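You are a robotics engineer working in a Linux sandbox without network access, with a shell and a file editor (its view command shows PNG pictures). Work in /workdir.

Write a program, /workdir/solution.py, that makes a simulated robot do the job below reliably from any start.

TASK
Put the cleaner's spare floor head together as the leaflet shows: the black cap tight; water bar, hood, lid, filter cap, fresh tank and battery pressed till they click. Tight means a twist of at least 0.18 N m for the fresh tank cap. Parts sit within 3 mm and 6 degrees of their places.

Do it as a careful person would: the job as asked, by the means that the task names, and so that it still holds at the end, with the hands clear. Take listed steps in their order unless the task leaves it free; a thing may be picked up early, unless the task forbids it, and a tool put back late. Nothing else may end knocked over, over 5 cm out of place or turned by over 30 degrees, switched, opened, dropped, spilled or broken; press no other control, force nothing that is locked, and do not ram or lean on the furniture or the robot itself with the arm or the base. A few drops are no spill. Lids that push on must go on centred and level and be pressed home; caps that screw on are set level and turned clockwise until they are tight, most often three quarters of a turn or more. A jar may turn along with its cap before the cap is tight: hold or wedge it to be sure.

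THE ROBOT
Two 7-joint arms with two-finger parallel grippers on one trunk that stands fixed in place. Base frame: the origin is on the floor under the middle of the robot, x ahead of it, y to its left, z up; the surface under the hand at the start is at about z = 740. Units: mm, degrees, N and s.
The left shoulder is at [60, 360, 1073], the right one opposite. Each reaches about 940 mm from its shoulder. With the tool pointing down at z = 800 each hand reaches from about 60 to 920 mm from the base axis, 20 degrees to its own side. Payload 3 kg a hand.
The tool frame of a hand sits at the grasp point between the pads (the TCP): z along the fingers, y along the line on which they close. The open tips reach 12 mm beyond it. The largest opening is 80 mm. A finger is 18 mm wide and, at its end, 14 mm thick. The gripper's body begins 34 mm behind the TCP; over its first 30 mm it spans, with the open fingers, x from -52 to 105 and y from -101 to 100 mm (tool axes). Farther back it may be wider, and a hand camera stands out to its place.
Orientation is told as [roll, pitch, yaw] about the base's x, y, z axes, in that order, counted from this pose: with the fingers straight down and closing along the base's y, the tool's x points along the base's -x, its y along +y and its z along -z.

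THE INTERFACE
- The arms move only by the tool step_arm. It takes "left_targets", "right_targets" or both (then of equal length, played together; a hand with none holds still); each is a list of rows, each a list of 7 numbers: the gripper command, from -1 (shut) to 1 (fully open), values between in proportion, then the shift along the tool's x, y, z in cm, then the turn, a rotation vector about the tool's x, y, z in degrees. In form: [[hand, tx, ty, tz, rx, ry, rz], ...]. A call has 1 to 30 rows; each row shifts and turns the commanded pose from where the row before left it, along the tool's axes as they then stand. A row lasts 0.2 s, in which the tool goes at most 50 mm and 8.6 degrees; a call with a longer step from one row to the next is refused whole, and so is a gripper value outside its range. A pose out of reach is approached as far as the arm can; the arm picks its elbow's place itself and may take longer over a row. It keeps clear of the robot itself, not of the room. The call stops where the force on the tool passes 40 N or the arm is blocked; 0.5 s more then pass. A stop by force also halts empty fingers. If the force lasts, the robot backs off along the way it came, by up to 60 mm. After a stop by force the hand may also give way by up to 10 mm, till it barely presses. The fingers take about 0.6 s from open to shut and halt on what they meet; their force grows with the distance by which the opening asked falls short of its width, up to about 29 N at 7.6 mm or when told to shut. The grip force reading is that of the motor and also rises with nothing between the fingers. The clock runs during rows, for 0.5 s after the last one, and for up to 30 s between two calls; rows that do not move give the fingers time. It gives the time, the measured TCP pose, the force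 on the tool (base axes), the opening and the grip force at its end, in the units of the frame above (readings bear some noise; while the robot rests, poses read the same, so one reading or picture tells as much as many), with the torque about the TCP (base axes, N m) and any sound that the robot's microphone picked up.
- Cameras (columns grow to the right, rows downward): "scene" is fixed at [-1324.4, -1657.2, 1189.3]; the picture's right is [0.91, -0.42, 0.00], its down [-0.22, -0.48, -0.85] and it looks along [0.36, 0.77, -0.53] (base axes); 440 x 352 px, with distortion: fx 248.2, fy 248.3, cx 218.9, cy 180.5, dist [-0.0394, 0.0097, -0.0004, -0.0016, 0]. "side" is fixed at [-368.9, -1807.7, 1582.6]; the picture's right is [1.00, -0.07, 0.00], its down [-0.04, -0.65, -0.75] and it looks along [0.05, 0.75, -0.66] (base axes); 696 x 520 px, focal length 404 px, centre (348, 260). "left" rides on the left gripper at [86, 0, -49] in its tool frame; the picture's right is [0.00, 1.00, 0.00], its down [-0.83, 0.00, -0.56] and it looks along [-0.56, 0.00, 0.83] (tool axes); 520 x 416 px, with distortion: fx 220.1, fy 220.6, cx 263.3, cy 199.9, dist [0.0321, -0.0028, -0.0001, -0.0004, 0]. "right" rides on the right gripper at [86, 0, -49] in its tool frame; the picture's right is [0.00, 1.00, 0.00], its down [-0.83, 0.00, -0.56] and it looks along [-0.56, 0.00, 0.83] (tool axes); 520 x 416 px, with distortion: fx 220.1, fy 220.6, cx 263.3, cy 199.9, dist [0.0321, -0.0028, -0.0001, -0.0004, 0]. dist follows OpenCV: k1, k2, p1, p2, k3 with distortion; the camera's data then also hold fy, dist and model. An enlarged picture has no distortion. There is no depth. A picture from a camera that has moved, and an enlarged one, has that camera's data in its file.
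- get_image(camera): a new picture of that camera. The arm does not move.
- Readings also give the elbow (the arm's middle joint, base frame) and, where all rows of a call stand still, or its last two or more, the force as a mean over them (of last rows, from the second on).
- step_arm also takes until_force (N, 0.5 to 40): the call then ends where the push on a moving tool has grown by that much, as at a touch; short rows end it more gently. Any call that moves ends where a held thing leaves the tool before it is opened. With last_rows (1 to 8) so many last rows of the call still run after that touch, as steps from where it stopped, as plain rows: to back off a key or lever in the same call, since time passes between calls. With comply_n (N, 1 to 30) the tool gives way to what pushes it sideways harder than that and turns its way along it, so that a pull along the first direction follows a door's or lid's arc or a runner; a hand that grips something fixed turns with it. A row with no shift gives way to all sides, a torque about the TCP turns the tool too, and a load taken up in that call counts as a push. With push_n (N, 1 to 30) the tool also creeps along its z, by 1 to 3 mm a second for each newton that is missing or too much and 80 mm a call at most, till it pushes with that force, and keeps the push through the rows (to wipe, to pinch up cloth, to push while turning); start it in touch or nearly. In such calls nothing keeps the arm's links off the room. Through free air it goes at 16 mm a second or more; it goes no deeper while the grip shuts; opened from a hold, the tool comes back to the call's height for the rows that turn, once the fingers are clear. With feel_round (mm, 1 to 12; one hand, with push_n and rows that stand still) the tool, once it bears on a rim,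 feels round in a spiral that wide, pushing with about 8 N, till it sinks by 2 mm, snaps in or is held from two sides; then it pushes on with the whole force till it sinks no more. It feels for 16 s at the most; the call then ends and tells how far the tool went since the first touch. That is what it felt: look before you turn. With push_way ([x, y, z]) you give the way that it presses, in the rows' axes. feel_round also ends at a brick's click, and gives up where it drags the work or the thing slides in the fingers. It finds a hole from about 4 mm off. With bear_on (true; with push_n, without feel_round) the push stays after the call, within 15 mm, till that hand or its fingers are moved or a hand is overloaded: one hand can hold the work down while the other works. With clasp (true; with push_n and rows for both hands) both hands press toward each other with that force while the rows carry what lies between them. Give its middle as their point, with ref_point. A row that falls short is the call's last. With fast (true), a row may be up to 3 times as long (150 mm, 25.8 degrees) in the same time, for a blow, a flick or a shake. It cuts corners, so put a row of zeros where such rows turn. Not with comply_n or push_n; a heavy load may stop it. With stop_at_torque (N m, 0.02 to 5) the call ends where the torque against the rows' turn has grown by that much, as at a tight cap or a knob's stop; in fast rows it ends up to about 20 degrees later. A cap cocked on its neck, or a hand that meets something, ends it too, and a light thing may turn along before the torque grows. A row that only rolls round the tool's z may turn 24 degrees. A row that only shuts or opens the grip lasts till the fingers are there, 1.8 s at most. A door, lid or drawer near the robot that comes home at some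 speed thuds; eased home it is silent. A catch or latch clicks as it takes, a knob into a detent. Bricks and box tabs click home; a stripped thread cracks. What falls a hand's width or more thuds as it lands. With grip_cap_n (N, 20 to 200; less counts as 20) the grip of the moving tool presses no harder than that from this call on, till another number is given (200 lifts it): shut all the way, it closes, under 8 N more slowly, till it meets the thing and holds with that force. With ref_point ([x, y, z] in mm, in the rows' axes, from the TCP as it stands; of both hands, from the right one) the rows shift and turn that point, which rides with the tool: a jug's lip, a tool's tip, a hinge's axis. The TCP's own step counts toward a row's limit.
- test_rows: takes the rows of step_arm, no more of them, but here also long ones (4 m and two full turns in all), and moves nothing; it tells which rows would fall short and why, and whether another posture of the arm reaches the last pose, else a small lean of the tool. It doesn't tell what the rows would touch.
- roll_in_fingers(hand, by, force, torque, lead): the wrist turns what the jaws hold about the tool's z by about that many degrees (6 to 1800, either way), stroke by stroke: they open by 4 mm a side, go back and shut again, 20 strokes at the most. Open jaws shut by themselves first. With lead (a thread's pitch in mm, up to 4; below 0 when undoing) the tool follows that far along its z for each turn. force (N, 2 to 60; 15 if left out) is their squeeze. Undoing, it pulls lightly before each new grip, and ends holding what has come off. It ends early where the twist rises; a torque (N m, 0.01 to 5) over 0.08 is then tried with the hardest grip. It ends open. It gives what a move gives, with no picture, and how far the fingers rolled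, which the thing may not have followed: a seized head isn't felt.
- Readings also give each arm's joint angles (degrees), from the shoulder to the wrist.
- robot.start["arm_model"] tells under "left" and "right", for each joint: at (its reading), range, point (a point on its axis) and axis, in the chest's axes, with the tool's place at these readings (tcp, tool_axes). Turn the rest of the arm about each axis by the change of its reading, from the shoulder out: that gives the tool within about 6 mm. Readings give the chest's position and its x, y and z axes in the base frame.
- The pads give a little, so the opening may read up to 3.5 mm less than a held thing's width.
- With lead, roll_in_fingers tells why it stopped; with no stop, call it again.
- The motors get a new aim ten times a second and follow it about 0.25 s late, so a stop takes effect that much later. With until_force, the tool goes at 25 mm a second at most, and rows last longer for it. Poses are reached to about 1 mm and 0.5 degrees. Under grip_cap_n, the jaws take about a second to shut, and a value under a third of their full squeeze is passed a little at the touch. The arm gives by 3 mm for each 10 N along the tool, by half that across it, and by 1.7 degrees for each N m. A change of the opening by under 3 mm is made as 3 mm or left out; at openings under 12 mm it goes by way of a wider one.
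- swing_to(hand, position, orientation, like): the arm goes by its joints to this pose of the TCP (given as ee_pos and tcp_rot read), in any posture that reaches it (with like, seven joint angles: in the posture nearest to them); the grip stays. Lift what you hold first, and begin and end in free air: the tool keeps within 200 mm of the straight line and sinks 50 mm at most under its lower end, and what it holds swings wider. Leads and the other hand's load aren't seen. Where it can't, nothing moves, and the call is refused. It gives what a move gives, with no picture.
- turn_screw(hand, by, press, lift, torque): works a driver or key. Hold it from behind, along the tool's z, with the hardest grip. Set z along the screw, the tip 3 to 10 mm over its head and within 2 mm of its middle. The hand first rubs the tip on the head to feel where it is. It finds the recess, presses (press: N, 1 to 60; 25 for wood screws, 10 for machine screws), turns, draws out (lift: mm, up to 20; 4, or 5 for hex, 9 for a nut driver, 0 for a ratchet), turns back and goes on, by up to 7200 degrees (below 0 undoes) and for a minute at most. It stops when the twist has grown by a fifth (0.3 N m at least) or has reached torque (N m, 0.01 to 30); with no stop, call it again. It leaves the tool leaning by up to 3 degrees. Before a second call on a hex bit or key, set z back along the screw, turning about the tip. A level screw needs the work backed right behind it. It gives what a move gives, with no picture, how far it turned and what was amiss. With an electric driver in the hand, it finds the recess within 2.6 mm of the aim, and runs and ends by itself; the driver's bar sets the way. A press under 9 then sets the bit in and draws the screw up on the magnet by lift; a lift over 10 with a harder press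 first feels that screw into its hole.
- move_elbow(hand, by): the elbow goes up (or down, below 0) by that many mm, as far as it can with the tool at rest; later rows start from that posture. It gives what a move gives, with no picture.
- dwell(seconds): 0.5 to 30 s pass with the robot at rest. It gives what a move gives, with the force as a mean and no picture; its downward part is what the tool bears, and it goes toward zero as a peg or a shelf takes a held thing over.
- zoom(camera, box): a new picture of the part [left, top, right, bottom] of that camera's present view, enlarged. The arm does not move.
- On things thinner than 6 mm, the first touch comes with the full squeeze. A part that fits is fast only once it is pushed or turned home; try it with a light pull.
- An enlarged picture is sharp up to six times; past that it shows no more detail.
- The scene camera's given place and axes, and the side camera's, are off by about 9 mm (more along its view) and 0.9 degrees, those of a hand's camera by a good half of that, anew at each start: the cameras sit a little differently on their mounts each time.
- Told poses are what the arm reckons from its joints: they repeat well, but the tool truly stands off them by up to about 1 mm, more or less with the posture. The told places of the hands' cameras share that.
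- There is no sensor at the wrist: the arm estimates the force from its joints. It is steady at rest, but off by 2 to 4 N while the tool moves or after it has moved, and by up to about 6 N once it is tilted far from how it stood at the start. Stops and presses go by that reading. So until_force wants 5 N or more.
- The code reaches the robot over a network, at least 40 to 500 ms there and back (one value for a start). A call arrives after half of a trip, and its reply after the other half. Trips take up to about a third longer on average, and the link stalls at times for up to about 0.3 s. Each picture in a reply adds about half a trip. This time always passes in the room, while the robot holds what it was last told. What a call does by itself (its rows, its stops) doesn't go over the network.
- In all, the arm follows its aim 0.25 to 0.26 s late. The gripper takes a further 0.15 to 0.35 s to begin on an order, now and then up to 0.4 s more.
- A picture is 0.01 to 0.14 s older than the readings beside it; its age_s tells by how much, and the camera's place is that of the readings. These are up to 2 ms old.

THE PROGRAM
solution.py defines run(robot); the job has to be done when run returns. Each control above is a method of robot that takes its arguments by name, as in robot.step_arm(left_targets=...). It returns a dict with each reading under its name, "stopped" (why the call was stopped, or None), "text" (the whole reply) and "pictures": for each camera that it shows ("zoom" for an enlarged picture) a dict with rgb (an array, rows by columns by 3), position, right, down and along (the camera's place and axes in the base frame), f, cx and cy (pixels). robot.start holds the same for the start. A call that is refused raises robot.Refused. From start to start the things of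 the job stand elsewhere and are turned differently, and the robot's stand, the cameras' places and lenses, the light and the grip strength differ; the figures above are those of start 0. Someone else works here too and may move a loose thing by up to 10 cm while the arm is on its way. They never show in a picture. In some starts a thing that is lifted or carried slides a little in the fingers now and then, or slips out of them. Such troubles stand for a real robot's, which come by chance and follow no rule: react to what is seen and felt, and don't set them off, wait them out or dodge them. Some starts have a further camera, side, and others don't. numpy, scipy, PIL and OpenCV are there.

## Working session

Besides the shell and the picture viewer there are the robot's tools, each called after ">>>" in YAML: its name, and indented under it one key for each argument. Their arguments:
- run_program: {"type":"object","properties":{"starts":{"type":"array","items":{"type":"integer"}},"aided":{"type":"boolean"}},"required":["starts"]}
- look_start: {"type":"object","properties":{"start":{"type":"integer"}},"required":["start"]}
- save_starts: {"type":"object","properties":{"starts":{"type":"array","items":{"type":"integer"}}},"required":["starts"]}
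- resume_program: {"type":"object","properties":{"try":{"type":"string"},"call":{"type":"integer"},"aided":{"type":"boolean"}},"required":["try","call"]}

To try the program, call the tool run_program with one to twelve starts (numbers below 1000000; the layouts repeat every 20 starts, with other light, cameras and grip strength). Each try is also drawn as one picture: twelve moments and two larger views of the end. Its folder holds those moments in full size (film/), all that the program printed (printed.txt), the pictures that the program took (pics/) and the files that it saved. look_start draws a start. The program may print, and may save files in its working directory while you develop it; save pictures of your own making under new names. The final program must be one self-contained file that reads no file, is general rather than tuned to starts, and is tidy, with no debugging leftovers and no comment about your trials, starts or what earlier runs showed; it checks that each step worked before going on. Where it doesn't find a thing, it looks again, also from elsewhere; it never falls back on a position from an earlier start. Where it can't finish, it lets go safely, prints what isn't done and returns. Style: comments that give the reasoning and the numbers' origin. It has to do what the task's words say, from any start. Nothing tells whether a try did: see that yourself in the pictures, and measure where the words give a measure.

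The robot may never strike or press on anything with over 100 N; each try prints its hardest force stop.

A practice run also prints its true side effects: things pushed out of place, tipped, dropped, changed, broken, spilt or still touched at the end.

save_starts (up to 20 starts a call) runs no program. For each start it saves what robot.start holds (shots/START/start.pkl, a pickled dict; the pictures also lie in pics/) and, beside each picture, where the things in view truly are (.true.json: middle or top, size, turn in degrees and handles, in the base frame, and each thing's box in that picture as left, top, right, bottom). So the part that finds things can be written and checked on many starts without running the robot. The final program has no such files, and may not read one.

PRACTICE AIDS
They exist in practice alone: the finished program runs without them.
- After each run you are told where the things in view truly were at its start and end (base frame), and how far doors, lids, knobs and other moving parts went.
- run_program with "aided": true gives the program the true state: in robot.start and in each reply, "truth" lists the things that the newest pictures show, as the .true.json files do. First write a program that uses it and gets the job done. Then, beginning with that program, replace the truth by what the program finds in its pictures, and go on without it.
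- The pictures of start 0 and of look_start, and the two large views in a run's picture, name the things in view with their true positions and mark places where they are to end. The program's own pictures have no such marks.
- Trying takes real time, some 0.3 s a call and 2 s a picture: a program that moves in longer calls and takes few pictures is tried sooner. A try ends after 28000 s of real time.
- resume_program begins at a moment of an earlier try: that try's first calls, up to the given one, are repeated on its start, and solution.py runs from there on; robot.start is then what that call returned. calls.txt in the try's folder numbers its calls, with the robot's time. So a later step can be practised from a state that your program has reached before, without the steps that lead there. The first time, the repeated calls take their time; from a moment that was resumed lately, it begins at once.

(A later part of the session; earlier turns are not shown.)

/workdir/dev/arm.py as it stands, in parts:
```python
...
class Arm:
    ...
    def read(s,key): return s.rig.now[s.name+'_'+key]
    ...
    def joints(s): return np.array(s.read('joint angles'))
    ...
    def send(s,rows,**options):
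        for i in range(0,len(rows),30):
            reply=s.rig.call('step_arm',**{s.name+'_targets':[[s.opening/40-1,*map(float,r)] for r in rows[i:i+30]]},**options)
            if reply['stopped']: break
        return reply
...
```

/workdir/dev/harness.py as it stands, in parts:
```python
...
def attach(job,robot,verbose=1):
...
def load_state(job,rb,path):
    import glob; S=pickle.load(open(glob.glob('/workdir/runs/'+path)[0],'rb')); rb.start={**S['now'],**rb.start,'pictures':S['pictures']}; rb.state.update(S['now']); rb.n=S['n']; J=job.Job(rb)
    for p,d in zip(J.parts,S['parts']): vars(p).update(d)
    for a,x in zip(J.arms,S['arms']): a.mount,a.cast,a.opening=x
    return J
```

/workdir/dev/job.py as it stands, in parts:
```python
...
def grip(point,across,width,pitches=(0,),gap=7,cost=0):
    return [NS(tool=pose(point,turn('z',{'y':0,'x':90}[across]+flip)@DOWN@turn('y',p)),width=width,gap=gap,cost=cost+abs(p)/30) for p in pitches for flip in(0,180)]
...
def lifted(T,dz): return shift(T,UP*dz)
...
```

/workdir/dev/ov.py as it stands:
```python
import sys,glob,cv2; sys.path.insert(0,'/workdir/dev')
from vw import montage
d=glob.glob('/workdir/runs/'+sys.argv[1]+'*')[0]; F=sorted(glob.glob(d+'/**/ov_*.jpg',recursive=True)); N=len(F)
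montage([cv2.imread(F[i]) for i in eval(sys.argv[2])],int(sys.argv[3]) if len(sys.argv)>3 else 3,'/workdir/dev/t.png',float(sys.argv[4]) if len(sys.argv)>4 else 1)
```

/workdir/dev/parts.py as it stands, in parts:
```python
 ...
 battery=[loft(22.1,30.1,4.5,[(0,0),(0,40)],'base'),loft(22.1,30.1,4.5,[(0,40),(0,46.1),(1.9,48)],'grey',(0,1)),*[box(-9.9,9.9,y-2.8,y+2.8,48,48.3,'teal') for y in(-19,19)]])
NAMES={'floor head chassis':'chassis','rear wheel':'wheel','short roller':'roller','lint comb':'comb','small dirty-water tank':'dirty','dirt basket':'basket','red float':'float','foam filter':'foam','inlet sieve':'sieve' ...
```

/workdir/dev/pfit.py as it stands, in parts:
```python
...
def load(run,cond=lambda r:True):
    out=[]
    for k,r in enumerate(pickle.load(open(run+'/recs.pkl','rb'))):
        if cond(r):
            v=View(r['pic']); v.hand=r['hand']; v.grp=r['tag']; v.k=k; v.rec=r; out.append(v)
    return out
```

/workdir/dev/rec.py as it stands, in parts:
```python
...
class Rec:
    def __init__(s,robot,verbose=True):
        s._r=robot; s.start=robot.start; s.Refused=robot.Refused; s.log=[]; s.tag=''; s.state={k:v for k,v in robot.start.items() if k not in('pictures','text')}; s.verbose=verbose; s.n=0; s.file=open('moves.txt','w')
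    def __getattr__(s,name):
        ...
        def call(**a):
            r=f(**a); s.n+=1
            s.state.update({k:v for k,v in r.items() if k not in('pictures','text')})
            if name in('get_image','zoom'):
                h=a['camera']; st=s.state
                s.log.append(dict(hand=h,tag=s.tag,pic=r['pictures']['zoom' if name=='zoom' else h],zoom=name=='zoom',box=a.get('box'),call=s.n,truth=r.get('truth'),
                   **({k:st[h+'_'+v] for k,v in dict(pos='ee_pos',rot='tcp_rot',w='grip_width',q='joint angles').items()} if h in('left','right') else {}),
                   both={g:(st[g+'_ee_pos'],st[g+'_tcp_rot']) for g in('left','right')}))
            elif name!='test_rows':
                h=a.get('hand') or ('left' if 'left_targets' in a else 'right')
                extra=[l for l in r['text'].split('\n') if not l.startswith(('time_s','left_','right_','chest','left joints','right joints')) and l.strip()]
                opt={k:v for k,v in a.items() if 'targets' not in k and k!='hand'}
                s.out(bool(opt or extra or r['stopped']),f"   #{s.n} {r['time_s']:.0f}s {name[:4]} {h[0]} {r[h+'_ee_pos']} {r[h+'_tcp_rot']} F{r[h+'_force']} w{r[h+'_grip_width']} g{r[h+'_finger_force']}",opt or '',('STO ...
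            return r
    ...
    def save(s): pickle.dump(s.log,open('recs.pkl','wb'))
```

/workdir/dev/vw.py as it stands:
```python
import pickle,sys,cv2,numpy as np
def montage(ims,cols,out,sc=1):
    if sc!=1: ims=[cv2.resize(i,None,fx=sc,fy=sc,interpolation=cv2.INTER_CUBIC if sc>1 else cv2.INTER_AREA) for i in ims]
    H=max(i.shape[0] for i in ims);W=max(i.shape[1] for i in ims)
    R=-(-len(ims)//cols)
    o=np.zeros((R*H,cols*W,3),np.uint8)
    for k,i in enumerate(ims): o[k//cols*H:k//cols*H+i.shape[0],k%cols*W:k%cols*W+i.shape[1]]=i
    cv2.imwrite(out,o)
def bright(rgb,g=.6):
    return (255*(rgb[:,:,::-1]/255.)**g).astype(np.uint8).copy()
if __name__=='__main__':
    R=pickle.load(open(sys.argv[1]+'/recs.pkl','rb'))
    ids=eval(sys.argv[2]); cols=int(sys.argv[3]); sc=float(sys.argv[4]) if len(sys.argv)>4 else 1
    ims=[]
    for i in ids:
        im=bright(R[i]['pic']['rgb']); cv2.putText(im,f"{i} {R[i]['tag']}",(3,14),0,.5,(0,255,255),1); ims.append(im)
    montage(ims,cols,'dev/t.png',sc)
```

View /workdir/runs/013_start18/film.png

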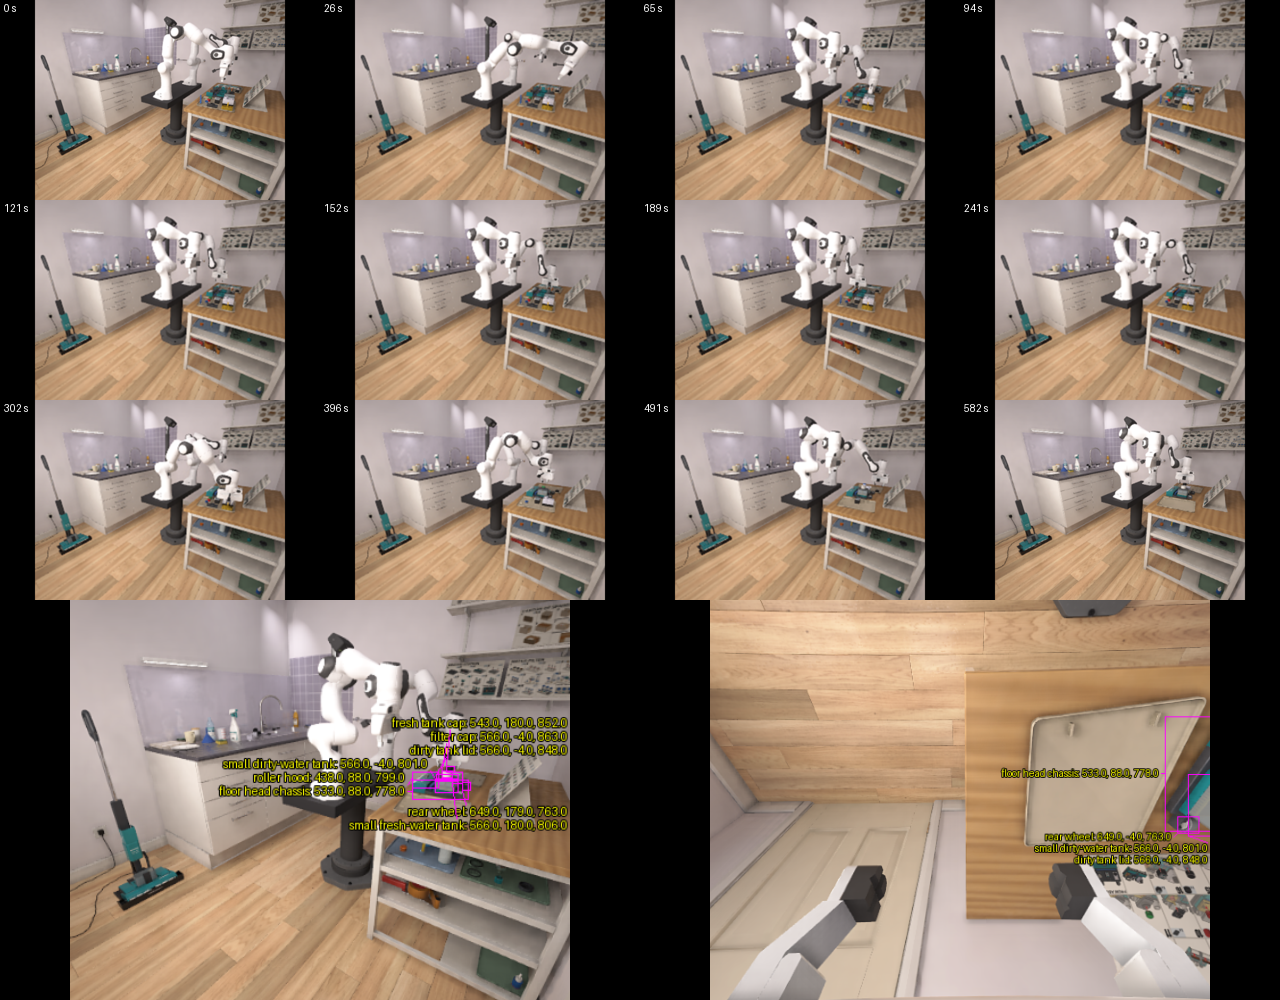

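```bash
cd /workdir && grep -E '^   #(31[4-9]|32[0-3]|33[6-9]|34[0-7]) ' runs/013_start18/moves.txt | cut -c1-190; sed -n '316,323p;342,347p' runs/013_start18/calls.txt | cut -c1-400; python3 - <<'E'
import pickle,glob
S=pickle.load(open('runs/013_start18/state_305.pkl','rb'))
print(S['now']['arm_model']['left']['range'])
E
python3 dev/ov.py 013 "range(N-12,N)" 4 .8
```

```text
   #314 502s step l [542.7, 179.8, 896.1] [-0.9, 0.5, -75.2] F[0.0, 0.2, 0.5] w41.2 g36.0   
   #316 504s step l [543.3, 179.8, 881.1] [-0.1, -0.1, -74.9] F[0.0, -0.1, -0.7] w41.2 g36.3   
   #317 505s step l [542.4, 179.2, 879.4] [-0.1, -0.1, -75.4] F[0.7, 0.6, -0.5] w41.2 g36.2   
   #318 506s step l [542.7, 179.9, 864.1] [0.0, -0.1, -75.4] F[-0.7, -1.1, -0.3] w40.9 g36.1 {'until_force': 8} STOP stopped in row 5 (left hand): the force on the tool changed by as much as
   #319 522s roll l [542.9, 180.1, 863.2] [-0.5, 0.0, -25.2] F[0.6, 0.2, -0.5] w40.9 g23.5 {'by': 720, 'force': 25, 'torque': 0.35, 'lead': 3} STOP it has come off its thread and is still he
   #320 541s roll l [543.4, 180.2, 861.0] [0.1, -0.2, 144.5] F[-0.2, 1.6, 0.4] w40.9 g23.6 {'by': 720, 'force': 25, 'torque': 0.35, 'lead': 3} STOP it has come off its thread and is still he
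   #321 542s step l [543.5, 180.1, 860.9] [0.0, -0.3, 144.5] F[-1.5, -0.4, -0.2] w48.8 g0.1   heard: snap 
   #322 543s step l [543.5, 180.1, 860.9] [0.0, -0.3, 144.5] F[-1.5, -0.5, -0.2] w48.8 g0.1   
   #323 545s step l [543.2, 180.1, 905.5] [0.0, -0.3, 144.5] F[-0.7, 0.9, 0.2] w48.8 g0.0   
   #336 566s step l [546.9, 89.2, 833.5] [0.3, 0.1, -90.2] F[-0.1, -0.2, -1.8] w59.7 g35.7   
   #337 567s step l [547.0, 89.1, 830.4] [0.0, 0.5, -89.7] F[0.1, -0.2, -2.0] w59.7 g35.7 {'until_force': 8}  
   #338 568s step l [547.1, 88.9, 830.6] [0.0, 0.5, -89.7] F[0.7, -1.0, 1.1] w66.7 g0.1   
   #339 569s step l [546.9, 89.0, 830.4] [0.0, 0.5, -89.7] F[0.6, -0.9, 1.1] w66.7 g0.1   
   #340 570s step l [547.4, 89.2, 875.6] [0.0, 0.5, -89.6] F[-0.8, -0.2, -1.2] w66.7 g0.0   
   #341 573s step l [547.0, 88.4, 842.8] [0.1, -0.3, -50.2] F[0.3, -0.1, 0.1] w0.0 g24.7   
   #342 574s step l [546.9, 88.3, 842.8] [0.1, -0.3, -50.2] F[0.3, -0.1, 0.0] w0.0 g24.5   
   #343 576s step l [547.8, 88.7, 830.4] [0.2, 0.3, -50.2] F[-0.2, 0.4, -0.6] w0.0 g24.8 {'until_force': 8} STOP stopped in row 5 (left hand): the force on the tool changed by as much as was
   #344 578s step l [546.0, 92.5, 823.1] [0.2, 0.7, -50.0] F[-13.9, 13.6, 29.7] w0.0 g24.4 {'push_n': 28}  heard: snap 
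   #345 579s step l [547.2, 91.2, 823.0] [0.3, 0.9, -49.9] F[-0.4, -0.9, 2.8] w9.9 g0.1  STOP stopped in row 2 (left hand): the force on the tool passed its limit at 40 N (the readings are f
   #346 582s step l [547.1, 89.0, 886.1] [-0.2, -0.1, -90.3] F[0.5, 0.7, 0.2] w79.9 g0.0   stops so far: 1, the hardest at 40 N 
316 503.9 s step_arm
317 504.7 s step_arm
318 506.4 s step_arm
319 522.0 s roll_in_fingers
320 540.8 s roll_in_fingers
321 542.3 s step_arm
322 543.1 s step_arm
323 544.7 s step_arm
342 574.0 s step_arm
343 575.6 s step_arm
344 578.2 s step_arm
345 579.2 s step_arm
346 582.0 s step_arm
347 582.1 s zoom
[[-164.0, 164.0], [-99.0, 99.0], [-164.0, 164.0], [6.0, 174.0], [-164.0, 164.0], [-33.0, 179.0], [-209.0, 119.0]]
```

View /workdir/dev/t.png

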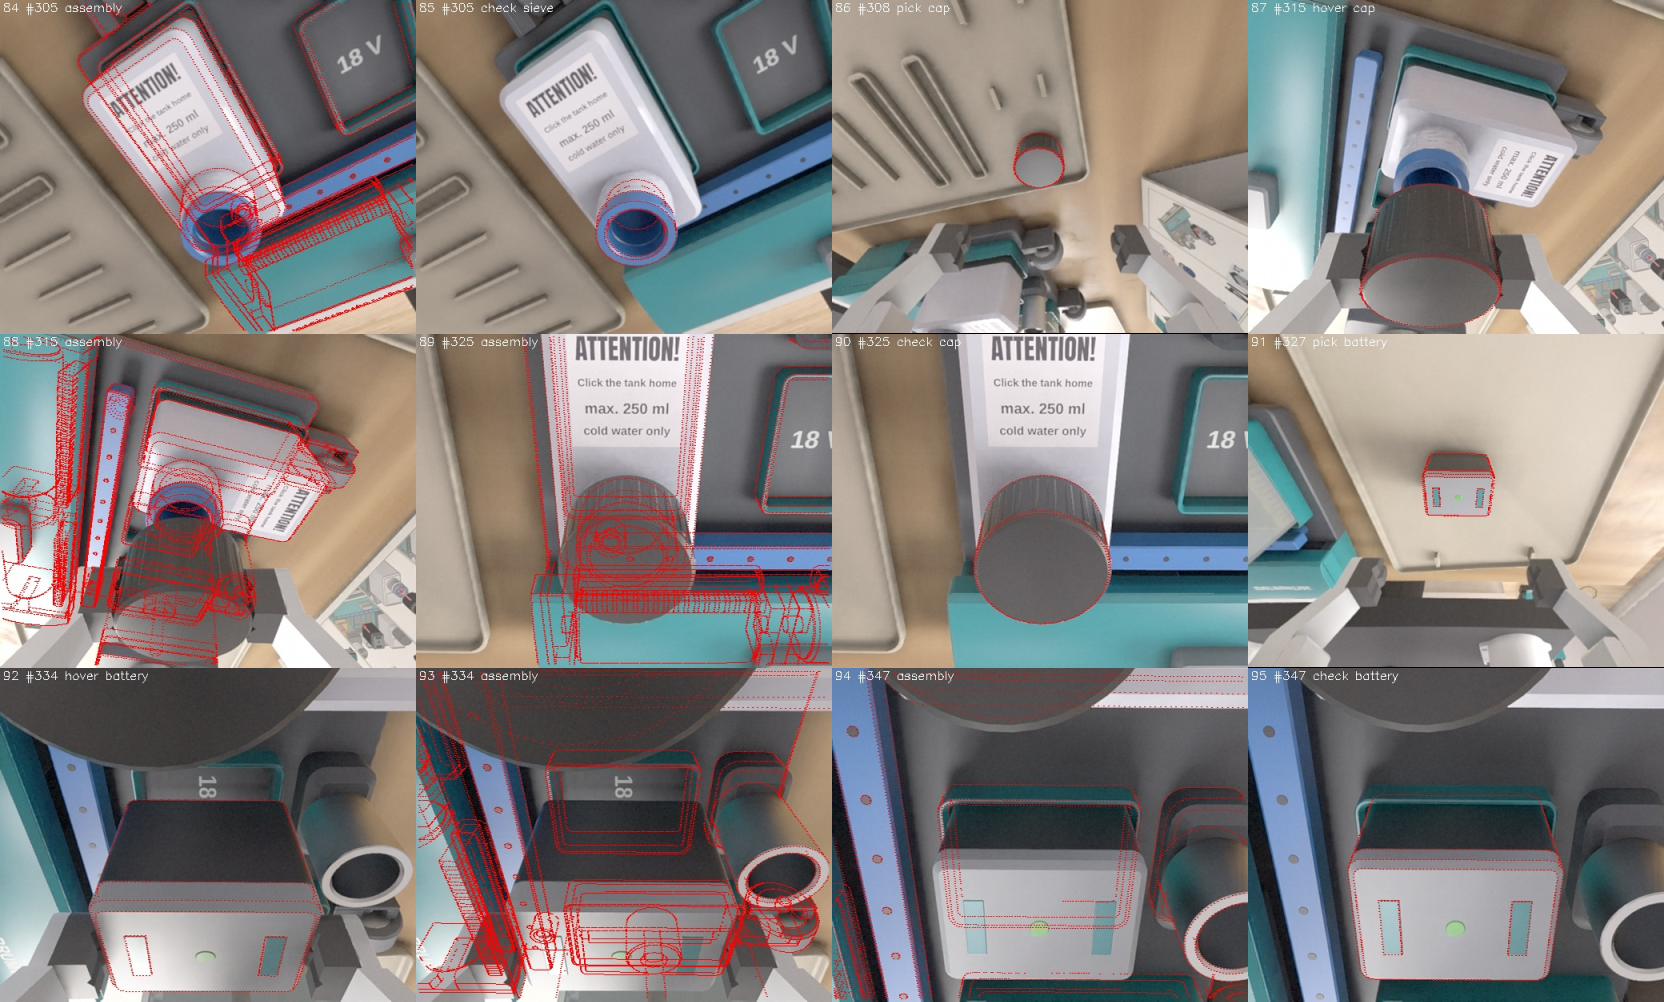

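```bash
cd /workdir && cat > solution.py <<'E'
import sys; sys.path.insert(0,'/workdir/dev')
import harness,job
from job import *
def run(robot):
    rb=harness.attach(job,robot,0)
    J=harness.load_state(job,rb,'013*/state_305.pkl'); arm=J.arms[0]; arm.opening=0
    def rep(tag,r):
        t=[x['middle'] if 'middle' in x else x for x in r.get('truth',[]) if 'tank cap' in x.get('name','')]
        print(tag,arm.read('ee_pos'),arm.read('tcp_rot'),'q7',arm.joints[6],'F',arm.read('force'),'T',arm.read('torque'),r['stopped'] and r['stopped'][:70],[l for l in r['text'].split('\n') if 'heard' in l])
    try:
        rep('start',dict(rb.start,stopped=None,text=''))
        r=arm.send([[0]*6]*3,push_n=6); rep('push',r)
        r=J.rig.call('dwell',seconds=1.5); rep('dwell',r)
        done=False
        for stroke in range(4):
            while arm.joints[6]<70 and not done:
                r=arm.send([[0,0,0,0,0,10]]*4,push_n=6,stop_at_torque=.3); rep('turn',r); done=bool(r['stopped'])
            if done: break
            arm.grip(52); r=arm.grip(52); rep('open',r)
            r=arm.send([[0,0,0,0,0,-20]]*10); rep('back',r)
            arm.grip(0); r=arm.grip(0); rep('shut',r)
        r=J.rig.call('dwell',seconds=1.); rep('dwell',r)
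        for k in range(3):
            r=arm.send([[0,0,0,0,0,1.5]]*2); rep('more',r)
        arm.grip(52); r=arm.grip(52); rep('open',r)
        arm.go(lifted(arm.pose,45))
    finally: rb.save()
E
```

```text
(no output)
```

>>> resume_program:
  try: "013_start18"
  call: 318
  aided: true

```text
start 18: the program did not end by itself; ended at 9671 s after 11445 calls; force stops 0; side effects: head tank cap is still touched; picture: runs/014_start18/film.png
truly, at the start (base frame, mm): floor head chassis middle [533.0, 88.0, 778.0], turned -90.0 degrees; rear wheel middle [681.0, 418.0, 766.0], turned -91.0 degrees; short roller middle [438.0, 355.0, 767.0], turned -91.0 degrees; lint comb middle [576.0, 352.0, 758.0], turned -91.0 degrees; rear wheel middle [680.0, 364.0, 766.0], turned -91.0 degrees; short roller middle [515.0, 354.0, 767.0], turned -91.0 degrees; lint comb middle [618.0, 351.0, 758.0], turned -91.0 degrees; small dirty-water tank middle [653.0, -124.0, 783.0], turned -84.0 degrees; dirt basket middle [674.0, -301.0, 777.0], turned -84.0 degrees; red float middle [480.0, -201.0, 756.0], turned -84.0 degrees; foam filter middle [473.0, -135.0, 755.0], turned -84.0 degrees; inlet sieve middle [477.0, -266.0, 755.0], turned -84.0 degrees; water bar middle [401.0, -222.0, 755.0], turned -71.0 degrees; roller hood middle [562.0, 494.0, 763.0], turned -1.0 degrees; dirty tank lid middle [547.0, -314.0, 757.0], turned -84.0 degrees; filter cap middle [545.0, -130.0, 757.0], turned -84.0 degrees
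truly, at the end (base frame, mm): floor head chassis middle [534.0, 88.0, 778.0], turned -90.0 degrees; rear wheel middle [649.0, -5.0, 763.0], turned -90.0 degrees; short roller middle [433.0, 156.0, 765.0], turned -90.0 degrees; lint comb middle [467.0, 20.0, 776.0], turned -90.0 degrees; rear wheel middle [650.0, 179.0, 763.0], turned -90.0 degrees; short roller middle [432.0, 20.0, 765.0], turned -90.0 degrees; lint comb middle [467.0, 156.0, 776.0], turned -90.0 degrees; small dirty-water tank middle [566.0, -4.0, 801.0], turned -90.0 degrees; dirt basket middle [565.0, -4.0, 799.0], turned -90.0 degrees; red float middle [565.0, -4.0, 782.0], turned -29.0 degrees; foam filter middle [566.0, -4.0, 860.0], turned 180.0 degrees; water bar middle [496.0, 88.0, 776.0], turned -90.0 degrees; roller hood middle [439.0, 88.0, 799.0], turned -90.0 degrees; dirty tank lid middle [566.0, -4.0, 848.0], turned -91.0 degrees; filter cap middle [566.0, -4.0, 863.0], turned -100.0 degrees; small fresh-water tank middle [567.0, 180.0, 807.0], turned -89.0 degrees
0.1, 0.6, 84.2] q7 -208.4 F [0.9, 0.2, 5.1] T [0.1, 0.19, 0.15] None []
turn [542.8, 179.0, 863.1] [-0.1, 0.6, 84.2] q7 -208.4 F [1.1, 0.3, 5.0] T [0.09, 0.21, 0.15] None []
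turn [542.8, 179.0, 863.1] [-0.1, 0.6, 84.2] q7 -208.4 F [1.0, 0.2, 5.1] T [0.1, 0.19, 0.15] None []
turn [542.8, 179.0, 863.1] [-0.1, 0.6, 84.2] q7 -208.4 F [1.0, 0.2, 5.1] T [0.11, 0.2, 0.15] None []
turn [542.8, 179.0, 863.1] [-0.1, 0.6, 84.2] q7 -208.4 F [1.1, 0.2, 5.1] T [0.11, 0.21, 0.15] None []
turn [542.8, 179.0, 863.1] [-0.1, 0.6, 84.2] q7 -208.4 F [1.1, 0.2, 5.1] T [0.1, 0.21, 0.15] None []
turn [542.8, 179.0, 863.1] [-0.1, 0.6, 84.2] q7 -208.4 F [1.0, 0.2, 5.2] T [0.11, 0.21, 0.15] None []
turn [542.8, 179.0, 863.1] [-0.1, 0.6, 84.2] q7 -208.4 F [1.0, 0.3, 5.0] T [0.1, 0.22, 0.15] None []
turn [542.8, 179.0, 863.1] [-0.1, 0.6, 84.2] q7 -208.4 F [1.0, 0.2, 5.1] T [0.1, 0.2, 0.15] None []
turn [542.8, 179.0, 863.1] [-0.1, 0.6, 84.2] q7 -208.4 F [1.1, 0.2, 5.0] T [0.11, 0.22, 0.14] None []
turn [542.8, 179.0, 863.1] [-0.1, 0.6, 84.2] q7 -208.4 F [1.1, 0.3, 5.0] T [0.1, 0.23, 0.14] None []
turn [542.8, 179.0, 863.1] [-0.1, 0.6, 84.2] q7 -208.4 F [1.1, 0.2, 5.0] T [0.1, 0.21, 0.14] None []
turn [542.8, 179.0, 863.1] [-0.1, 0.6, 84.2] q7 -208.4 F [1.1, 0.2, 5.1] T [0.1, 0.21, 0.14] None []
turn [542.8, 179.0, 863.1] [-0.1, 0.6, 84.2] q7 -208.4 F [1.1, 0.2, 5.1] T [0.1, 0.22, 0.14] None []
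turn [542.8, 179.0, 863.1] [-0.1, 0.6, 84.2] q7 -208.4 F [1.2, 0.3, 5.1] T [0.09, 0.22, 0.14] None []
turn [542.8, 179.0, 863.1] [-0.1, 0.6, 84.2] q7 -208.4 F [1.1, 0.3, 5.1] T [0.1, 0.21, 0.14] None []
turn [542.8, 179.0, 863.1] [-0.1, 0.6, 84.2] q7 -208.4 F [1.1, 0.3, 5.1] T [0.09, 0.21, 0.14] None []
turn [542.8, 179.0, 863.1] [-0.1, 0.6, 84.2] q7 -208.4 F [1.1, 0.2, 5.1] T [0.1, 0.2, 0.14] None []
turn [542.8, 179.0, 863.1] [-0.1, 0.6, 84.2] q7 -208.4 F [1.1, 0.2, 5.1] T [0.11, 0.21, 0.14] None []
turn [542.8, 179.0, 863.1] [-0.1, 0.6, 84.2] q7 -208.4 F [1.2, 0.3, 5.1] T [0.1, 0.22, 0.14] None []
turn [542.8, 179.0, 863.1] [-0.1, 0.6, 84.2] q7 -208.4 F [1.1, 0.3, 5.2] T [0.1, 0.2, 0.15] None []
turn [542.8, 179.0, 863.1] [-0.1, 0.6, 84.2] q7 -208.4 F [1.1, 0.3, 5.1] T [0.11, 0.2, 0.13] None []
turn [542.8, 179.0, 863.1] [-0.1, 0.6, 84.2] q7 -208.4 F [1.1, 0.3, 5.1] T [0.1, 0.21, 0.14] None []
turn [542.8, 179.0, 863.1] [-0.1, 0.6, 84.2] q7 -208.4 F [1.1, 0.2, 5.1] T [0.11, 0.2, 0.14] None []
turn [542.8, 179.0, 863.1] [-0.1, 0.6, 84.2] q7 -208.4 F [1.1, 0.3, 5.1] T [0.1, 0.21, 0.14] None []
```

```bash
cd /workdir && ls runs/014_start18 | head; head -c 3000 runs/014_start18/printed.txt; echo; head -14 runs/014_start18/moves.txt | cut -c1-330; du -sh runs/014_start18
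```

```text
calls.txt
film
film.png
moves.txt
printed.txt
solution.py
start [542.6, 179.9, 864.1] [0.0, -0.1, -75.4] q7 -66.3 F [-0.7, -1.1, -0.3] T [0.14, -0.02, 0.01] None []
push [542.7, 179.9, 864.1] [-0.1, 0.0, -74.9] q7 -66.0 F [-3.6, 1.0, 7.4] T [0.29, -0.02, 0.0] None []
dwell [542.7, 180.0, 864.1] [-0.2, -0.1, -74.8] q7 -66.0 F [-3.5, 1.1, 7.6] T [0.26, 0.0, 0.06] None []
turn [542.3, 179.9, 863.8] [-0.2, -0.3, -115.2] q7 -103.2 F [-3.2, 4.6, 6.8] T [0.12, 0.25, 0.18] None []
turn [542.0, 179.9, 863.5] [-0.1, -0.2, -155.2] q7 -140.0 F [-2.2, 3.5, 6.7] T [0.21, 0.36, 0.05] None []
turn [542.0, 180.3, 863.2] [-0.2, -0.2, 165.1] q7 -177.0 F [-1.8, 1.9, 4.5] T [0.41, 0.1, -0.04] None []
turn [542.1, 180.6, 862.7] [-0.2, -0.1, 125.0] q7 -209.1 F [-0.8, 4.4, 3.0] T [0.2, 0.03, 0.11] None []
turn [542.5, 179.2, 863.5] [0.1, 0.4, 84.7] q7 -209.8 F [1.9, 0.6, 4.3] T [0.25, 0.28, -0.08] None ['heard: pop']
turn [542.4, 179.0, 863.4] [0.0, 0.5, 84.2] q7 -209.5 F [-1.0, 1.0, 8.9] T [0.02, 0.16, 0.01] None []
turn [542.4, 179.1, 863.4] [0.0, 0.6, 84.2] q7 -208.5 F [-1.9, 3.1, 6.9] T [-0.07, 0.01, 0.01] None []
turn [542.4, 179.0, 863.4] [0.0, 0.6, 84.2] q7 -208.5 F [-2.0, 2.8, 6.7] T [-0.11, 0.0, 0.01] None []
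turn [542.4, 179.0, 863.4] [0.0, 0.6, 84.2] q7 -208.5 F [-2.0, 2.7, 6.7] T [-0.1, 0.01, 0.0] None []
turn [542.4, 179.0, 863.4] [0.0, 0.6, 84.2] q7 -208.5 F [-2.0, 2.8, 6.8] T [-0.11, 0.0, 0.01] None []
turn [542.4, 179.0, 863.4] [0.0, 0.6, 84.2] q7 -208.5 F [-2.0, 2.7, 6.7] T [-0.1, 0.0, 0.01] None []
turn [542.4, 179.0, 863.4] [0.0, 0.6, 84.2] q7 -208.5 F [-2.0, 2.7, 6.8] T [-0.1, 0.01, 0.0] None []
turn [542.4, 179.0, 863.4] [0.0, 0.6, 84.2] q7 -208.5 F [-2.0, 2.8, 6.7] T [-0.1, 0.0, 0.01] None []
turn [542.4, 179.0, 863.4] [0.0, 0.6, 84.2] q7 -208.5 F [-2.0, 2.8, 6.7] T [-0.11, 0.01, 0.01] None []
turn [542.4, 179.0, 863.4] [0.0, 0.6, 84.2] q7 -208.5 F [-2.0, 2.8, 6.7] T [-0.1, 0.02, 0.01] None []
turn [542.4, 179.0, 863.4] [0.0, 0.6, 84.2] q7 -208.5 F [-2.0, 2.7, 6.7] T [-0.1, 0.0, 0.02] None []
turn [542.4, 179.0, 863.4] [0.0, 0.6, 84.2] q7 -208.5 F [-2.0, 2.7, 6.8] T [-0.1, 0.02, 0.02] None []
turn [542.4, 179.0, 863.4] [0.0, 0.6, 84.2] q7 -208.5 F [-2.0, 2.8, 6.8] T [-0.1, 0.02, 0.02] None []
turn [542.4, 179.0, 863.4] [0.0, 0.6, 84.2] q7 -208.5 F [-1.9, 2.7, 6.7] T [-0.1, 0.02, 0.01] None []
turn [542.4, 179.0, 863.4] [0.0, 0.6, 84.2] q7 -208.5 F [-1.9, 2.7, 6.7] T [-0.09, 0.02, 0.01] None []
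turn [542.4, 179.0, 863.4] [0.0, 0.6, 84.2] q7 -208.5 F [-2.0, 2.8, 6.8] T [-0.1, 0.01, 0.01] None []
turn [542.4, 179.0, 863.4] [0.0, 0.6, 84.2] q7 -208.5 F [-2.0, 2.8, 6.8] T [-0.1, 0.0, 0.01] None []
turn [542.4, 179.0, 863.4] [0.0, 0.6, 84.2] q7 -208.5 F [-2.0, 2.8, 6.8] T [-0.09, 0.01, 0.01] None []
turn [542.4, 179.0, 863.4] [0.0, 0.6, 84.2] q7 -208.5 F [-2.0, 2.8, 6.8] T [-0.1, 0.01, 0.01] None []
turn [542.4, 179.0, 863.4] [0.0, 0.6, 84.2] q7 -208.5 F [-2.0, 2.7, 6.7] T [-0.09, 0.01, 0.01] None []
turn [542.4, 179.0, 863.4] [0.0, 0.6, 84.2] q7 -208.5 F [-2.0, 2.8, 6.8] T [-0.09, 0.01, 0.02] None []
turn [542
   #306 508s step l [542.7, 179.9, 864.1] [-0.1, 0.0, -74.9] F[-3.6, 1.0, 7.4] w40.9 g36.3 {'push_n': 6}  
   #307 510s dwel r [400.1, -499.6, 1082.1] [-0.3, 0.0, 0.1] F[0.9, -0.2, -0.5] w79.9 g0.0 {'seconds': 1.5}  
   #308 511s step l [542.3, 179.9, 863.8] [-0.2, -0.3, -115.2] F[-3.2, 4.6, 6.8] w40.9 g36.0 {'push_n': 6, 'stop_at_torque': 0.3}  
   #309 512s step l [542.0, 179.9, 863.5] [-0.1, -0.2, -155.2] F[-2.2, 3.5, 6.7] w40.9 g35.7 {'push_n': 6, 'stop_at_torque': 0.3}  
   #310 514s step l [542.0, 180.3, 863.2] [-0.2, -0.2, 165.1] F[-1.8, 1.9, 4.5] w40.9 g36.1 {'push_n': 6, 'stop_at_torque': 0.3}  
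   #311 515s step l [542.1, 180.6, 862.7] [-0.2, -0.1, 125.0] F[-0.8, 4.4, 3.0] w40.9 g35.6 {'push_n': 6, 'stop_at_torque': 0.3}  
   #312 517s step l [542.5, 179.2, 863.5] [0.1, 0.4, 84.7] F[1.9, 0.6, 4.3] w40.9 g35.9 {'push_n': 6, 'stop_at_torque': 0.3}  heard: pop 
   #313 518s step l [542.4, 179.0, 863.4] [0.0, 0.5, 84.2] F[-1.0, 1.0, 8.9] w40.9 g36.5 {'push_n': 6, 'stop_at_torque': 0.3}  left hand out of reach, approached as far as the arm can: row 1 (row 1: joint 7 at its end (1 is at the shoulder); short by 0.0 mm and 9.0 degrees) 
   #314 518s step l [542.4, 179.1, 863.4] [0.0, 0.6, 84.2] F[-1.9, 3.1, 6.9] w40.9 g35.5 {'push_n': 6, 'stop_at_torque': 0.3}  left hand out of reach, approached as far as the arm can: row 1 (row 1: joint 7 at its end (1 is at the shoulder); short by 0.0 mm and 10.0 degrees) 
   #315 519s step l [542.4, 179.0, 863.4] [0.0, 0.6, 84.2] F[-2.0, 2.8, 6.7] w40.9 g35.6 {'push_n': 6, 'stop_at_torque': 0.3}  left hand out of reach, approached as far as the arm can: row 1 (row 1: joint 7 at its end (1 is at the shoulder); short by 0.0 mm and 10.0 degrees) 
   #316 520s step l [542.4, 179.0, 863.4] [0.0, 0.6, 84.2] F[-2.0, 2.7, 6.7] w40.9 g36.2 {'push_n': 6, 'stop_at_torque': 0.3}  left hand out of reach, approached as far as the arm can: row 1 (row 1: joint 7 at its end (1 is at the shoulder); short by 0.0 mm and 10.0 degrees) 
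   #317 521s step l [542.4, 179.0, 863.4] [0.0, 0.6, 84.2] F[-2.0, 2.8, 6.8] w40.9 g36.1 {'push_n': 6, 'stop_at_torque': 0.3}  left hand out of reach, approached as far as the arm can: row 1 (row 1: joint 7 at its end (1 is at the shoulder); short by 0.0 mm and 10.0 degrees) 
   #318 522s step l [542.4, 179.0, 863.4] [0.0, 0.6, 84.2] F[-2.0, 2.7, 6.7] w40.9 g36.2 {'push_n': 6, 'stop_at_torque': 0.3}  left hand out of reach, approached as far as the arm can: row 1 (row 1: joint 7 at its end (1 is at the shoulder); short by 0.0 mm and 10.0 degrees) 
   #319 522s step l [542.4, 179.0, 863.4] [0.0, 0.6, 84.2] F[-2.0, 2.7, 6.8] w40.9 g36.0 {'push_n': 6, 'stop_at_torque': 0.3}  left hand out of reach, approached as far as the arm can: row 1 (row 1: joint 7 at its end (1 is at the shoulder); short by 0.0 mm and 10.0 degrees) 
8.3M	runs/014_start18
```

```bash
cd /workdir && python3 - <<'E'
s=open('dev/rec.py').read()
s=s.replace("s.n=0; s.file","s.n=0; s.calls=0; s.limit=1100; s.t0=time.time(); s.file")
s=s.replace("            r=f(**a); s.n+=1\n","            s.calls+=1\n            if s.calls>s.limit or time.time()-s.t0>2700: raise SystemExit('practice cap')\n            r=f(**a); s.n+=1\n")
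s=s.replace("if not l.startswith(('time_s',","if not l.startswith(('stopped','time_s',")
s=s.replace("('STOP '+str(r['stopped']))","('STOP '+str(r['stopped'])[:90])")
s=s.replace("F{r[h+'_force']}","F{r[h+'_force']} T{r[h+'_torque']}")
open('dev/rec.py','w').write(s)
E
cat > solution.py <<'E'
import sys; sys.path.insert(0,'/workdir/dev')
import harness,job
from job import *
def run(robot):
    rb=harness.attach(job,robot,0); rb.limit=150
    J=harness.load_state(job,rb,'013*/state_305.pkl'); arm=J.arms[0]; arm.opening=0
    def rep(tag,r):
        print(tag,arm.read('ee_pos'),arm.read('tcp_rot'),'q7',arm.joints[6],'F',arm.read('force'),'T',arm.read('torque'),r['stopped'] and r['stopped'][:70],[l for l in r['text'].split('\n') if 'heard' in l] or '')
    try:
        r=arm.send([[0]*6]*3,push_n=7); rep('push',r)
        done=False
        for stroke in range(9):
            for k in range(2 if stroke else 1):
                r=arm.send([[0,0,0,0,0,7.5]]*8,push_n=7,stop_at_torque=.3); rep('turn',r); done=bool(r['stopped'])
                if done: break
            if done: break
            r=arm.grip(52)
            r=arm.send([[0,0,0,0,0,-20]]*6); rep('back',r)
            r=arm.grip(0)
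        r=J.rig.call('dwell',seconds=1.); rep('dwell',r)
        for k in range(14):
            r=arm.send([[0,0,0,0,0,3],[0]*6,[0]*6,[0]*6]); rep('more',r)
        arm.grip(52); r=arm.grip(52); rep('open',r)
        arm.go(lifted(arm.pose,45))
    finally: rb.save()
E
```

```text
(no output)
```

>>> resume_program:
  try: "013_start18"
  call: 318
  aided: true

```text
start 18: the program ran to its end; ended at 591 s after 50 calls; force stops 0; side effects: none; picture: runs/015_start18/film.png
truly, at the start (base frame, mm): floor head chassis middle [533.0, 88.0, 778.0], turned -90.0 degrees; rear wheel middle [681.0, 418.0, 766.0], turned -91.0 degrees; short roller middle [438.0, 355.0, 767.0], turned -91.0 degrees; lint comb middle [576.0, 352.0, 758.0], turned -91.0 degrees; rear wheel middle [680.0, 364.0, 766.0], turned -91.0 degrees; short roller middle [515.0, 354.0, 767.0], turned -91.0 degrees; lint comb middle [618.0, 351.0, 758.0], turned -91.0 degrees; small dirty-water tank middle [653.0, -124.0, 783.0], turned -84.0 degrees; dirt basket middle [674.0, -301.0, 777.0], turned -84.0 degrees; red float middle [480.0, -201.0, 756.0], turned -84.0 degrees; foam filter middle [473.0, -135.0, 755.0], turned -84.0 degrees; inlet sieve middle [477.0, -266.0, 755.0], turned -84.0 degrees; water bar middle [401.0, -222.0, 755.0], turned -71.0 degrees; roller hood middle [562.0, 494.0, 763.0], turned -1.0 degrees; dirty tank lid middle [547.0, -314.0, 757.0], turned -84.0 degrees; filter cap middle [545.0, -130.0, 757.0], turned -84.0 degrees
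truly, at the end (base frame, mm): floor head chassis middle [533.0, 88.0, 778.0], turned -90.0 degrees; rear wheel middle [649.0, -4.0, 763.0], turned -90.0 degrees; short roller middle [432.0, 156.0, 765.0], turned -90.0 degrees; lint comb middle [466.0, 21.0, 776.0], turned -90.0 degrees; rear wheel middle [649.0, 179.0, 763.0], turned -90.0 degrees; short roller middle [431.0, 20.0, 765.0], turned -90.0 degrees; lint comb middle [466.0, 156.0, 776.0], turned -90.0 degrees; small dirty-water tank middle [566.0, -3.0, 801.0], turned -90.0 degrees; dirt basket middle [565.0, -4.0, 799.0], turned -90.0 degrees; red float middle [565.0, -4.0, 782.0], turned -29.0 degrees; foam filter middle [566.0, -3.0, 860.0], turned -180.0 degrees; water bar middle [495.0, 88.0, 776.0], turned -90.0 degrees; roller hood middle [438.0, 88.0, 799.0], turned -90.0 degrees; dirty tank lid middle [566.0, -3.0, 848.0], turned -90.0 degrees; filter cap middle [566.0, -3.0, 863.0], turned -100.0 degrees; small fresh-water tank middle [565.0, 180.0, 806.0], turned -90.0 degrees
42.6, 179.5, 851.7] [-0.2, -0.1, -74.9] q7 -59.6 F [-1.6, 0.8, 7.0] T [0.23, 0.15, -0.06] None 
turn [542.3, 179.5, 851.2] [-0.1, -0.1, -135.1] q7 -115.1 F [-2.3, -0.8, 7.1] T [0.14, 0.16, 0.02] None 
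back [542.7, 179.1, 848.5] [-0.4, 0.1, -14.5] q7 -3.3 F [0.7, -0.1, 1.3] T [0.16, 0.19, 0.06] None 
turn [542.7, 179.4, 848.1] [-0.2, -0.1, -74.8] q7 -58.4 F [-1.6, -0.4, 8.0] T [0.38, 0.21, 0.01] None 
turn [542.3, 179.5, 847.4] [-0.1, -0.1, -134.8] q7 -113.5 F [-1.5, 0.2, 8.6] T [0.26, 0.4, -0.09] None 
back [542.8, 180.0, 844.9] [-0.4, 0.2, -14.6] q7 -2.7 F [0.3, 0.2, 0.1] T [0.0, 0.2, -0.12] None 
turn [542.7, 179.6, 844.5] [-0.1, -0.1, -74.7] q7 -57.2 F [-2.3, 0.6, 8.5] T [0.43, 0.23, 0.27] None 
turn [542.7, 179.6, 844.4] [0.1, 0.0, -95.6] q7 -76.1 F [0.1, -0.2, 0.8] T [0.15, 0.05, -0.13] stopped in row 4 (left hand): the torque grew by the amount asked; the 
dwell [542.7, 179.7, 844.4] [0.1, 0.0, -95.4] q7 -75.9 F [-0.7, -0.5, 1.0] T [0.11, 0.05, -0.07] None 
more [542.7, 179.7, 844.4] [0.1, 0.0, -97.9] q7 -78.2 F [0.3, 0.6, 0.2] T [0.01, 0.09, 0.12] None 
more [542.7, 179.6, 844.6] [0.1, 0.0, -101.0] q7 -81.0 F [-0.6, -0.9, 1.7] T [0.17, 0.02, 0.25] None 
more [542.7, 179.6, 844.6] [0.2, 0.1, -104.0] q7 -83.8 F [-0.1, 0.6, 0.8] T [0.03, 0.01, 0.21] None 
more [542.7, 179.6, 844.6] [0.2, 0.1, -106.6] q7 -86.2 F [-0.4, 0.2, -1.0] T [0.19, 0.04, 0.34] None 
more [542.7, 179.6, 844.6] [0.2, 0.1, -109.4] q7 -88.7 F [0.7, -0.3, 1.4] T [0.22, 0.07, 0.47] None 
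more [542.7, 179.6, 844.6] [0.2, 0.1, -112.1] q7 -91.3 F [0.4, -0.6, 0.5] T [0.19, 0.06, 0.44] None 
more [542.7, 179.5, 844.6] [0.2, 0.1, -115.1] q7 -94.0 F [-0.2, -1.6, 0.5] T [0.17, -0.05, 0.66] None 
more [542.7, 179.5, 844.6] [0.2, 0.1, -117.9] q7 -96.5 F [-0.4, -1.9, 1.1] T [0.41, -0.03, 0.73] None 
more [542.6, 179.6, 844.6] [0.2, 0.1, -120.9] q7 -99.3 F [0.4, -1.0, 0.0] T [0.05, 0.2, 0.8] None 
more [542.6, 179.6, 844.6] [0.2, 0.1, -124.0] q7 -102.2 F [0.4, -0.8, 1.8] T [0.07, 0.16, 0.6] None 
more [542.6, 179.6, 844.6] [0.1, 0.1, -126.8] q7 -104.8 F [0.4, -1.2, 0.9] T [0.13, 0.14, 0.72] None 
more [542.5, 179.6, 844.6] [0.1, 0.1, -130.0] q7 -107.7 F [0.1, -0.4, 1.5] T [0.13, 0.13, 0.77] None 
more [542.5, 179.6, 844.6] [0.1, 0.1, -133.3] q7 -110.7 F [-0.5, 0.3, 0.3] T [0.04, 0.06, 0.74] None 
more [542.5, 179.6, 844.6] [0.1, 0.1, -136.0] q7 -113.2 F [-0.6, 0.9, 0.1] T [0.04, -0.08, 0.78] None 
open [542.5, 179.6, 844.6] [0.1, 0.1, -137.2] q7 -114.4 F [-0.1, 0.2, 0.6] T [0.06, 0.04, 0.0] None
```

```bash
cd /workdir && head -22 runs/015_start18/printed.txt | cut -c1-150; grep heard runs/015_start18/moves.txt | cut -c1-200
```

```text
push [542.7, 179.9, 864.1] [-0.1, 0.0, -74.9] q7 -65.9 F [-3.5, 1.0, 7.5] T [0.31, -0.03, 0.01] None 
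turn [542.8, 179.1, 863.4] [-0.1, -0.2, -134.9] q7 -121.1 F [-0.9, 0.2, 6.2] T [0.11, 0.25, 0.03] None ['heard: pop']
back [542.4, 179.7, 862.1] [-0.5, -0.1, -14.8] q7 -10.2 F [-1.0, -0.1, -1.2] T [0.15, 0.06, 0.03] None 
turn [543.2, 179.8, 861.8] [-0.3, 0.1, -74.9] q7 -64.3 F [-0.2, 4.0, 7.0] T [0.09, 0.19, 0.14] None 
turn [543.1, 180.0, 861.3] [-0.1, -0.1, -134.9] q7 -119.7 F [1.2, 2.0, 7.4] T [0.44, 0.34, 0.05] None 
back [542.6, 179.4, 858.7] [-0.4, 0.0, -14.8] q7 -8.1 F [0.0, 0.2, 1.4] T [0.1, 0.1, -0.01] None 
turn [542.6, 179.6, 858.4] [-0.3, -0.1, -74.9] q7 -62.8 F [-1.2, 1.4, 7.1] T [0.18, 0.4, 0.1] None 
turn [542.5, 179.5, 858.0] [-0.1, -0.1, -134.9] q7 -118.0 F [0.1, 1.3, 7.5] T [0.22, 0.46, 0.01] None 
back [542.4, 179.1, 855.3] [-0.3, 0.2, -14.7] q7 -5.9 F [0.6, 0.1, 1.0] T [0.03, 0.16, -0.02] None 
turn [542.5, 179.5, 855.0] [-0.3, 0.0, -75.1] q7 -61.2 F [-3.3, 1.6, 7.0] T [-0.05, 0.09, -0.03] None 
turn [542.6, 179.5, 854.6] [-0.1, -0.1, -134.9] q7 -116.4 F [-0.8, -0.8, 5.0] T [0.52, 0.23, 0.03] None 
back [543.3, 179.3, 852.3] [-0.4, 0.0, -14.8] q7 -4.8 F [-0.9, -0.9, 0.9] T [0.13, 0.08, 0.06] None 
turn [542.6, 179.5, 851.7] [-0.2, -0.1, -74.9] q7 -59.6 F [-1.6, 0.8, 7.0] T [0.23, 0.15, -0.06] None 
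turn [542.3, 179.5, 851.2] [-0.1, -0.1, -135.1] q7 -115.1 F [-2.3, -0.8, 7.1] T [0.14, 0.16, 0.02] None 
back [542.7, 179.1, 848.5] [-0.4, 0.1, -14.5] q7 -3.3 F [0.7, -0.1, 1.3] T [0.16, 0.19, 0.06] None 
turn [542.7, 179.4, 848.1] [-0.2, -0.1, -74.8] q7 -58.4 F [-1.6, -0.4, 8.0] T [0.38, 0.21, 0.01] None 
turn [542.3, 179.5, 847.4] [-0.1, -0.1, -134.8] q7 -113.5 F [-1.5, 0.2, 8.6] T [0.26, 0.4, -0.09] None 
back [542.8, 180.0, 844.9] [-0.4, 0.2, -14.6] q7 -2.7 F [0.3, 0.2, 0.1] T [0.0, 0.2, -0.12] None 
turn [542.7, 179.6, 844.5] [-0.1, -0.1, -74.7] q7 -57.2 F [-2.3, 0.6, 8.5] T [0.43, 0.23, 0.27] None 
turn [542.7, 179.6, 844.4] [0.1, 0.0, -95.6] q7 -76.1 F [0.1, -0.2, 0.8] T [0.15, 0.05, -0.13] stopped in row 4 (left hand): the torque grew by the am
dwell [542.7, 179.7, 844.4] [0.1, 0.0, -95.4] q7 -75.9 F [-0.7, -0.5, 1.0] T [0.11, 0.05, -0.07] None 
more [542.7, 179.7, 844.4] [0.1, 0.0, -97.9] q7 -78.2 F [0.3, 0.6, 0.2] T [0.01, 0.09, 0.12] None 
   #307 510s step l [542.8, 179.1, 863.4] [-0.1, -0.2, -134.9] F[-0.9, 0.2, 6.2] T[0.11, 0.25, 0.03] w40.9 g36.2 {'push_n': 7, 'stop_at_torque': 0.3}  heard: pop 
   #308 511s step l [542.6, 179.1, 863.4] [-0.2, -0.2, -134.8] F[0.2, -1.1, 1.3] T[0.03, 0.22, 0.03] w51.8 g0.0   heard: snap 
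   #310 515s step l [542.6, 179.9, 862.2] [-0.4, 0.0, -15.0] F[-1.2, 0.7, 1.2] T[0.11, 0.0, 0.02] w41.9 g36.3   heard: pop 
   #313 521s step l [542.8, 180.1, 861.3] [-0.2, -0.2, -134.9] F[1.2, -1.0, 0.0] T[0.21, 0.25, 0.06] w51.8 g0.1   heard: snap 
```

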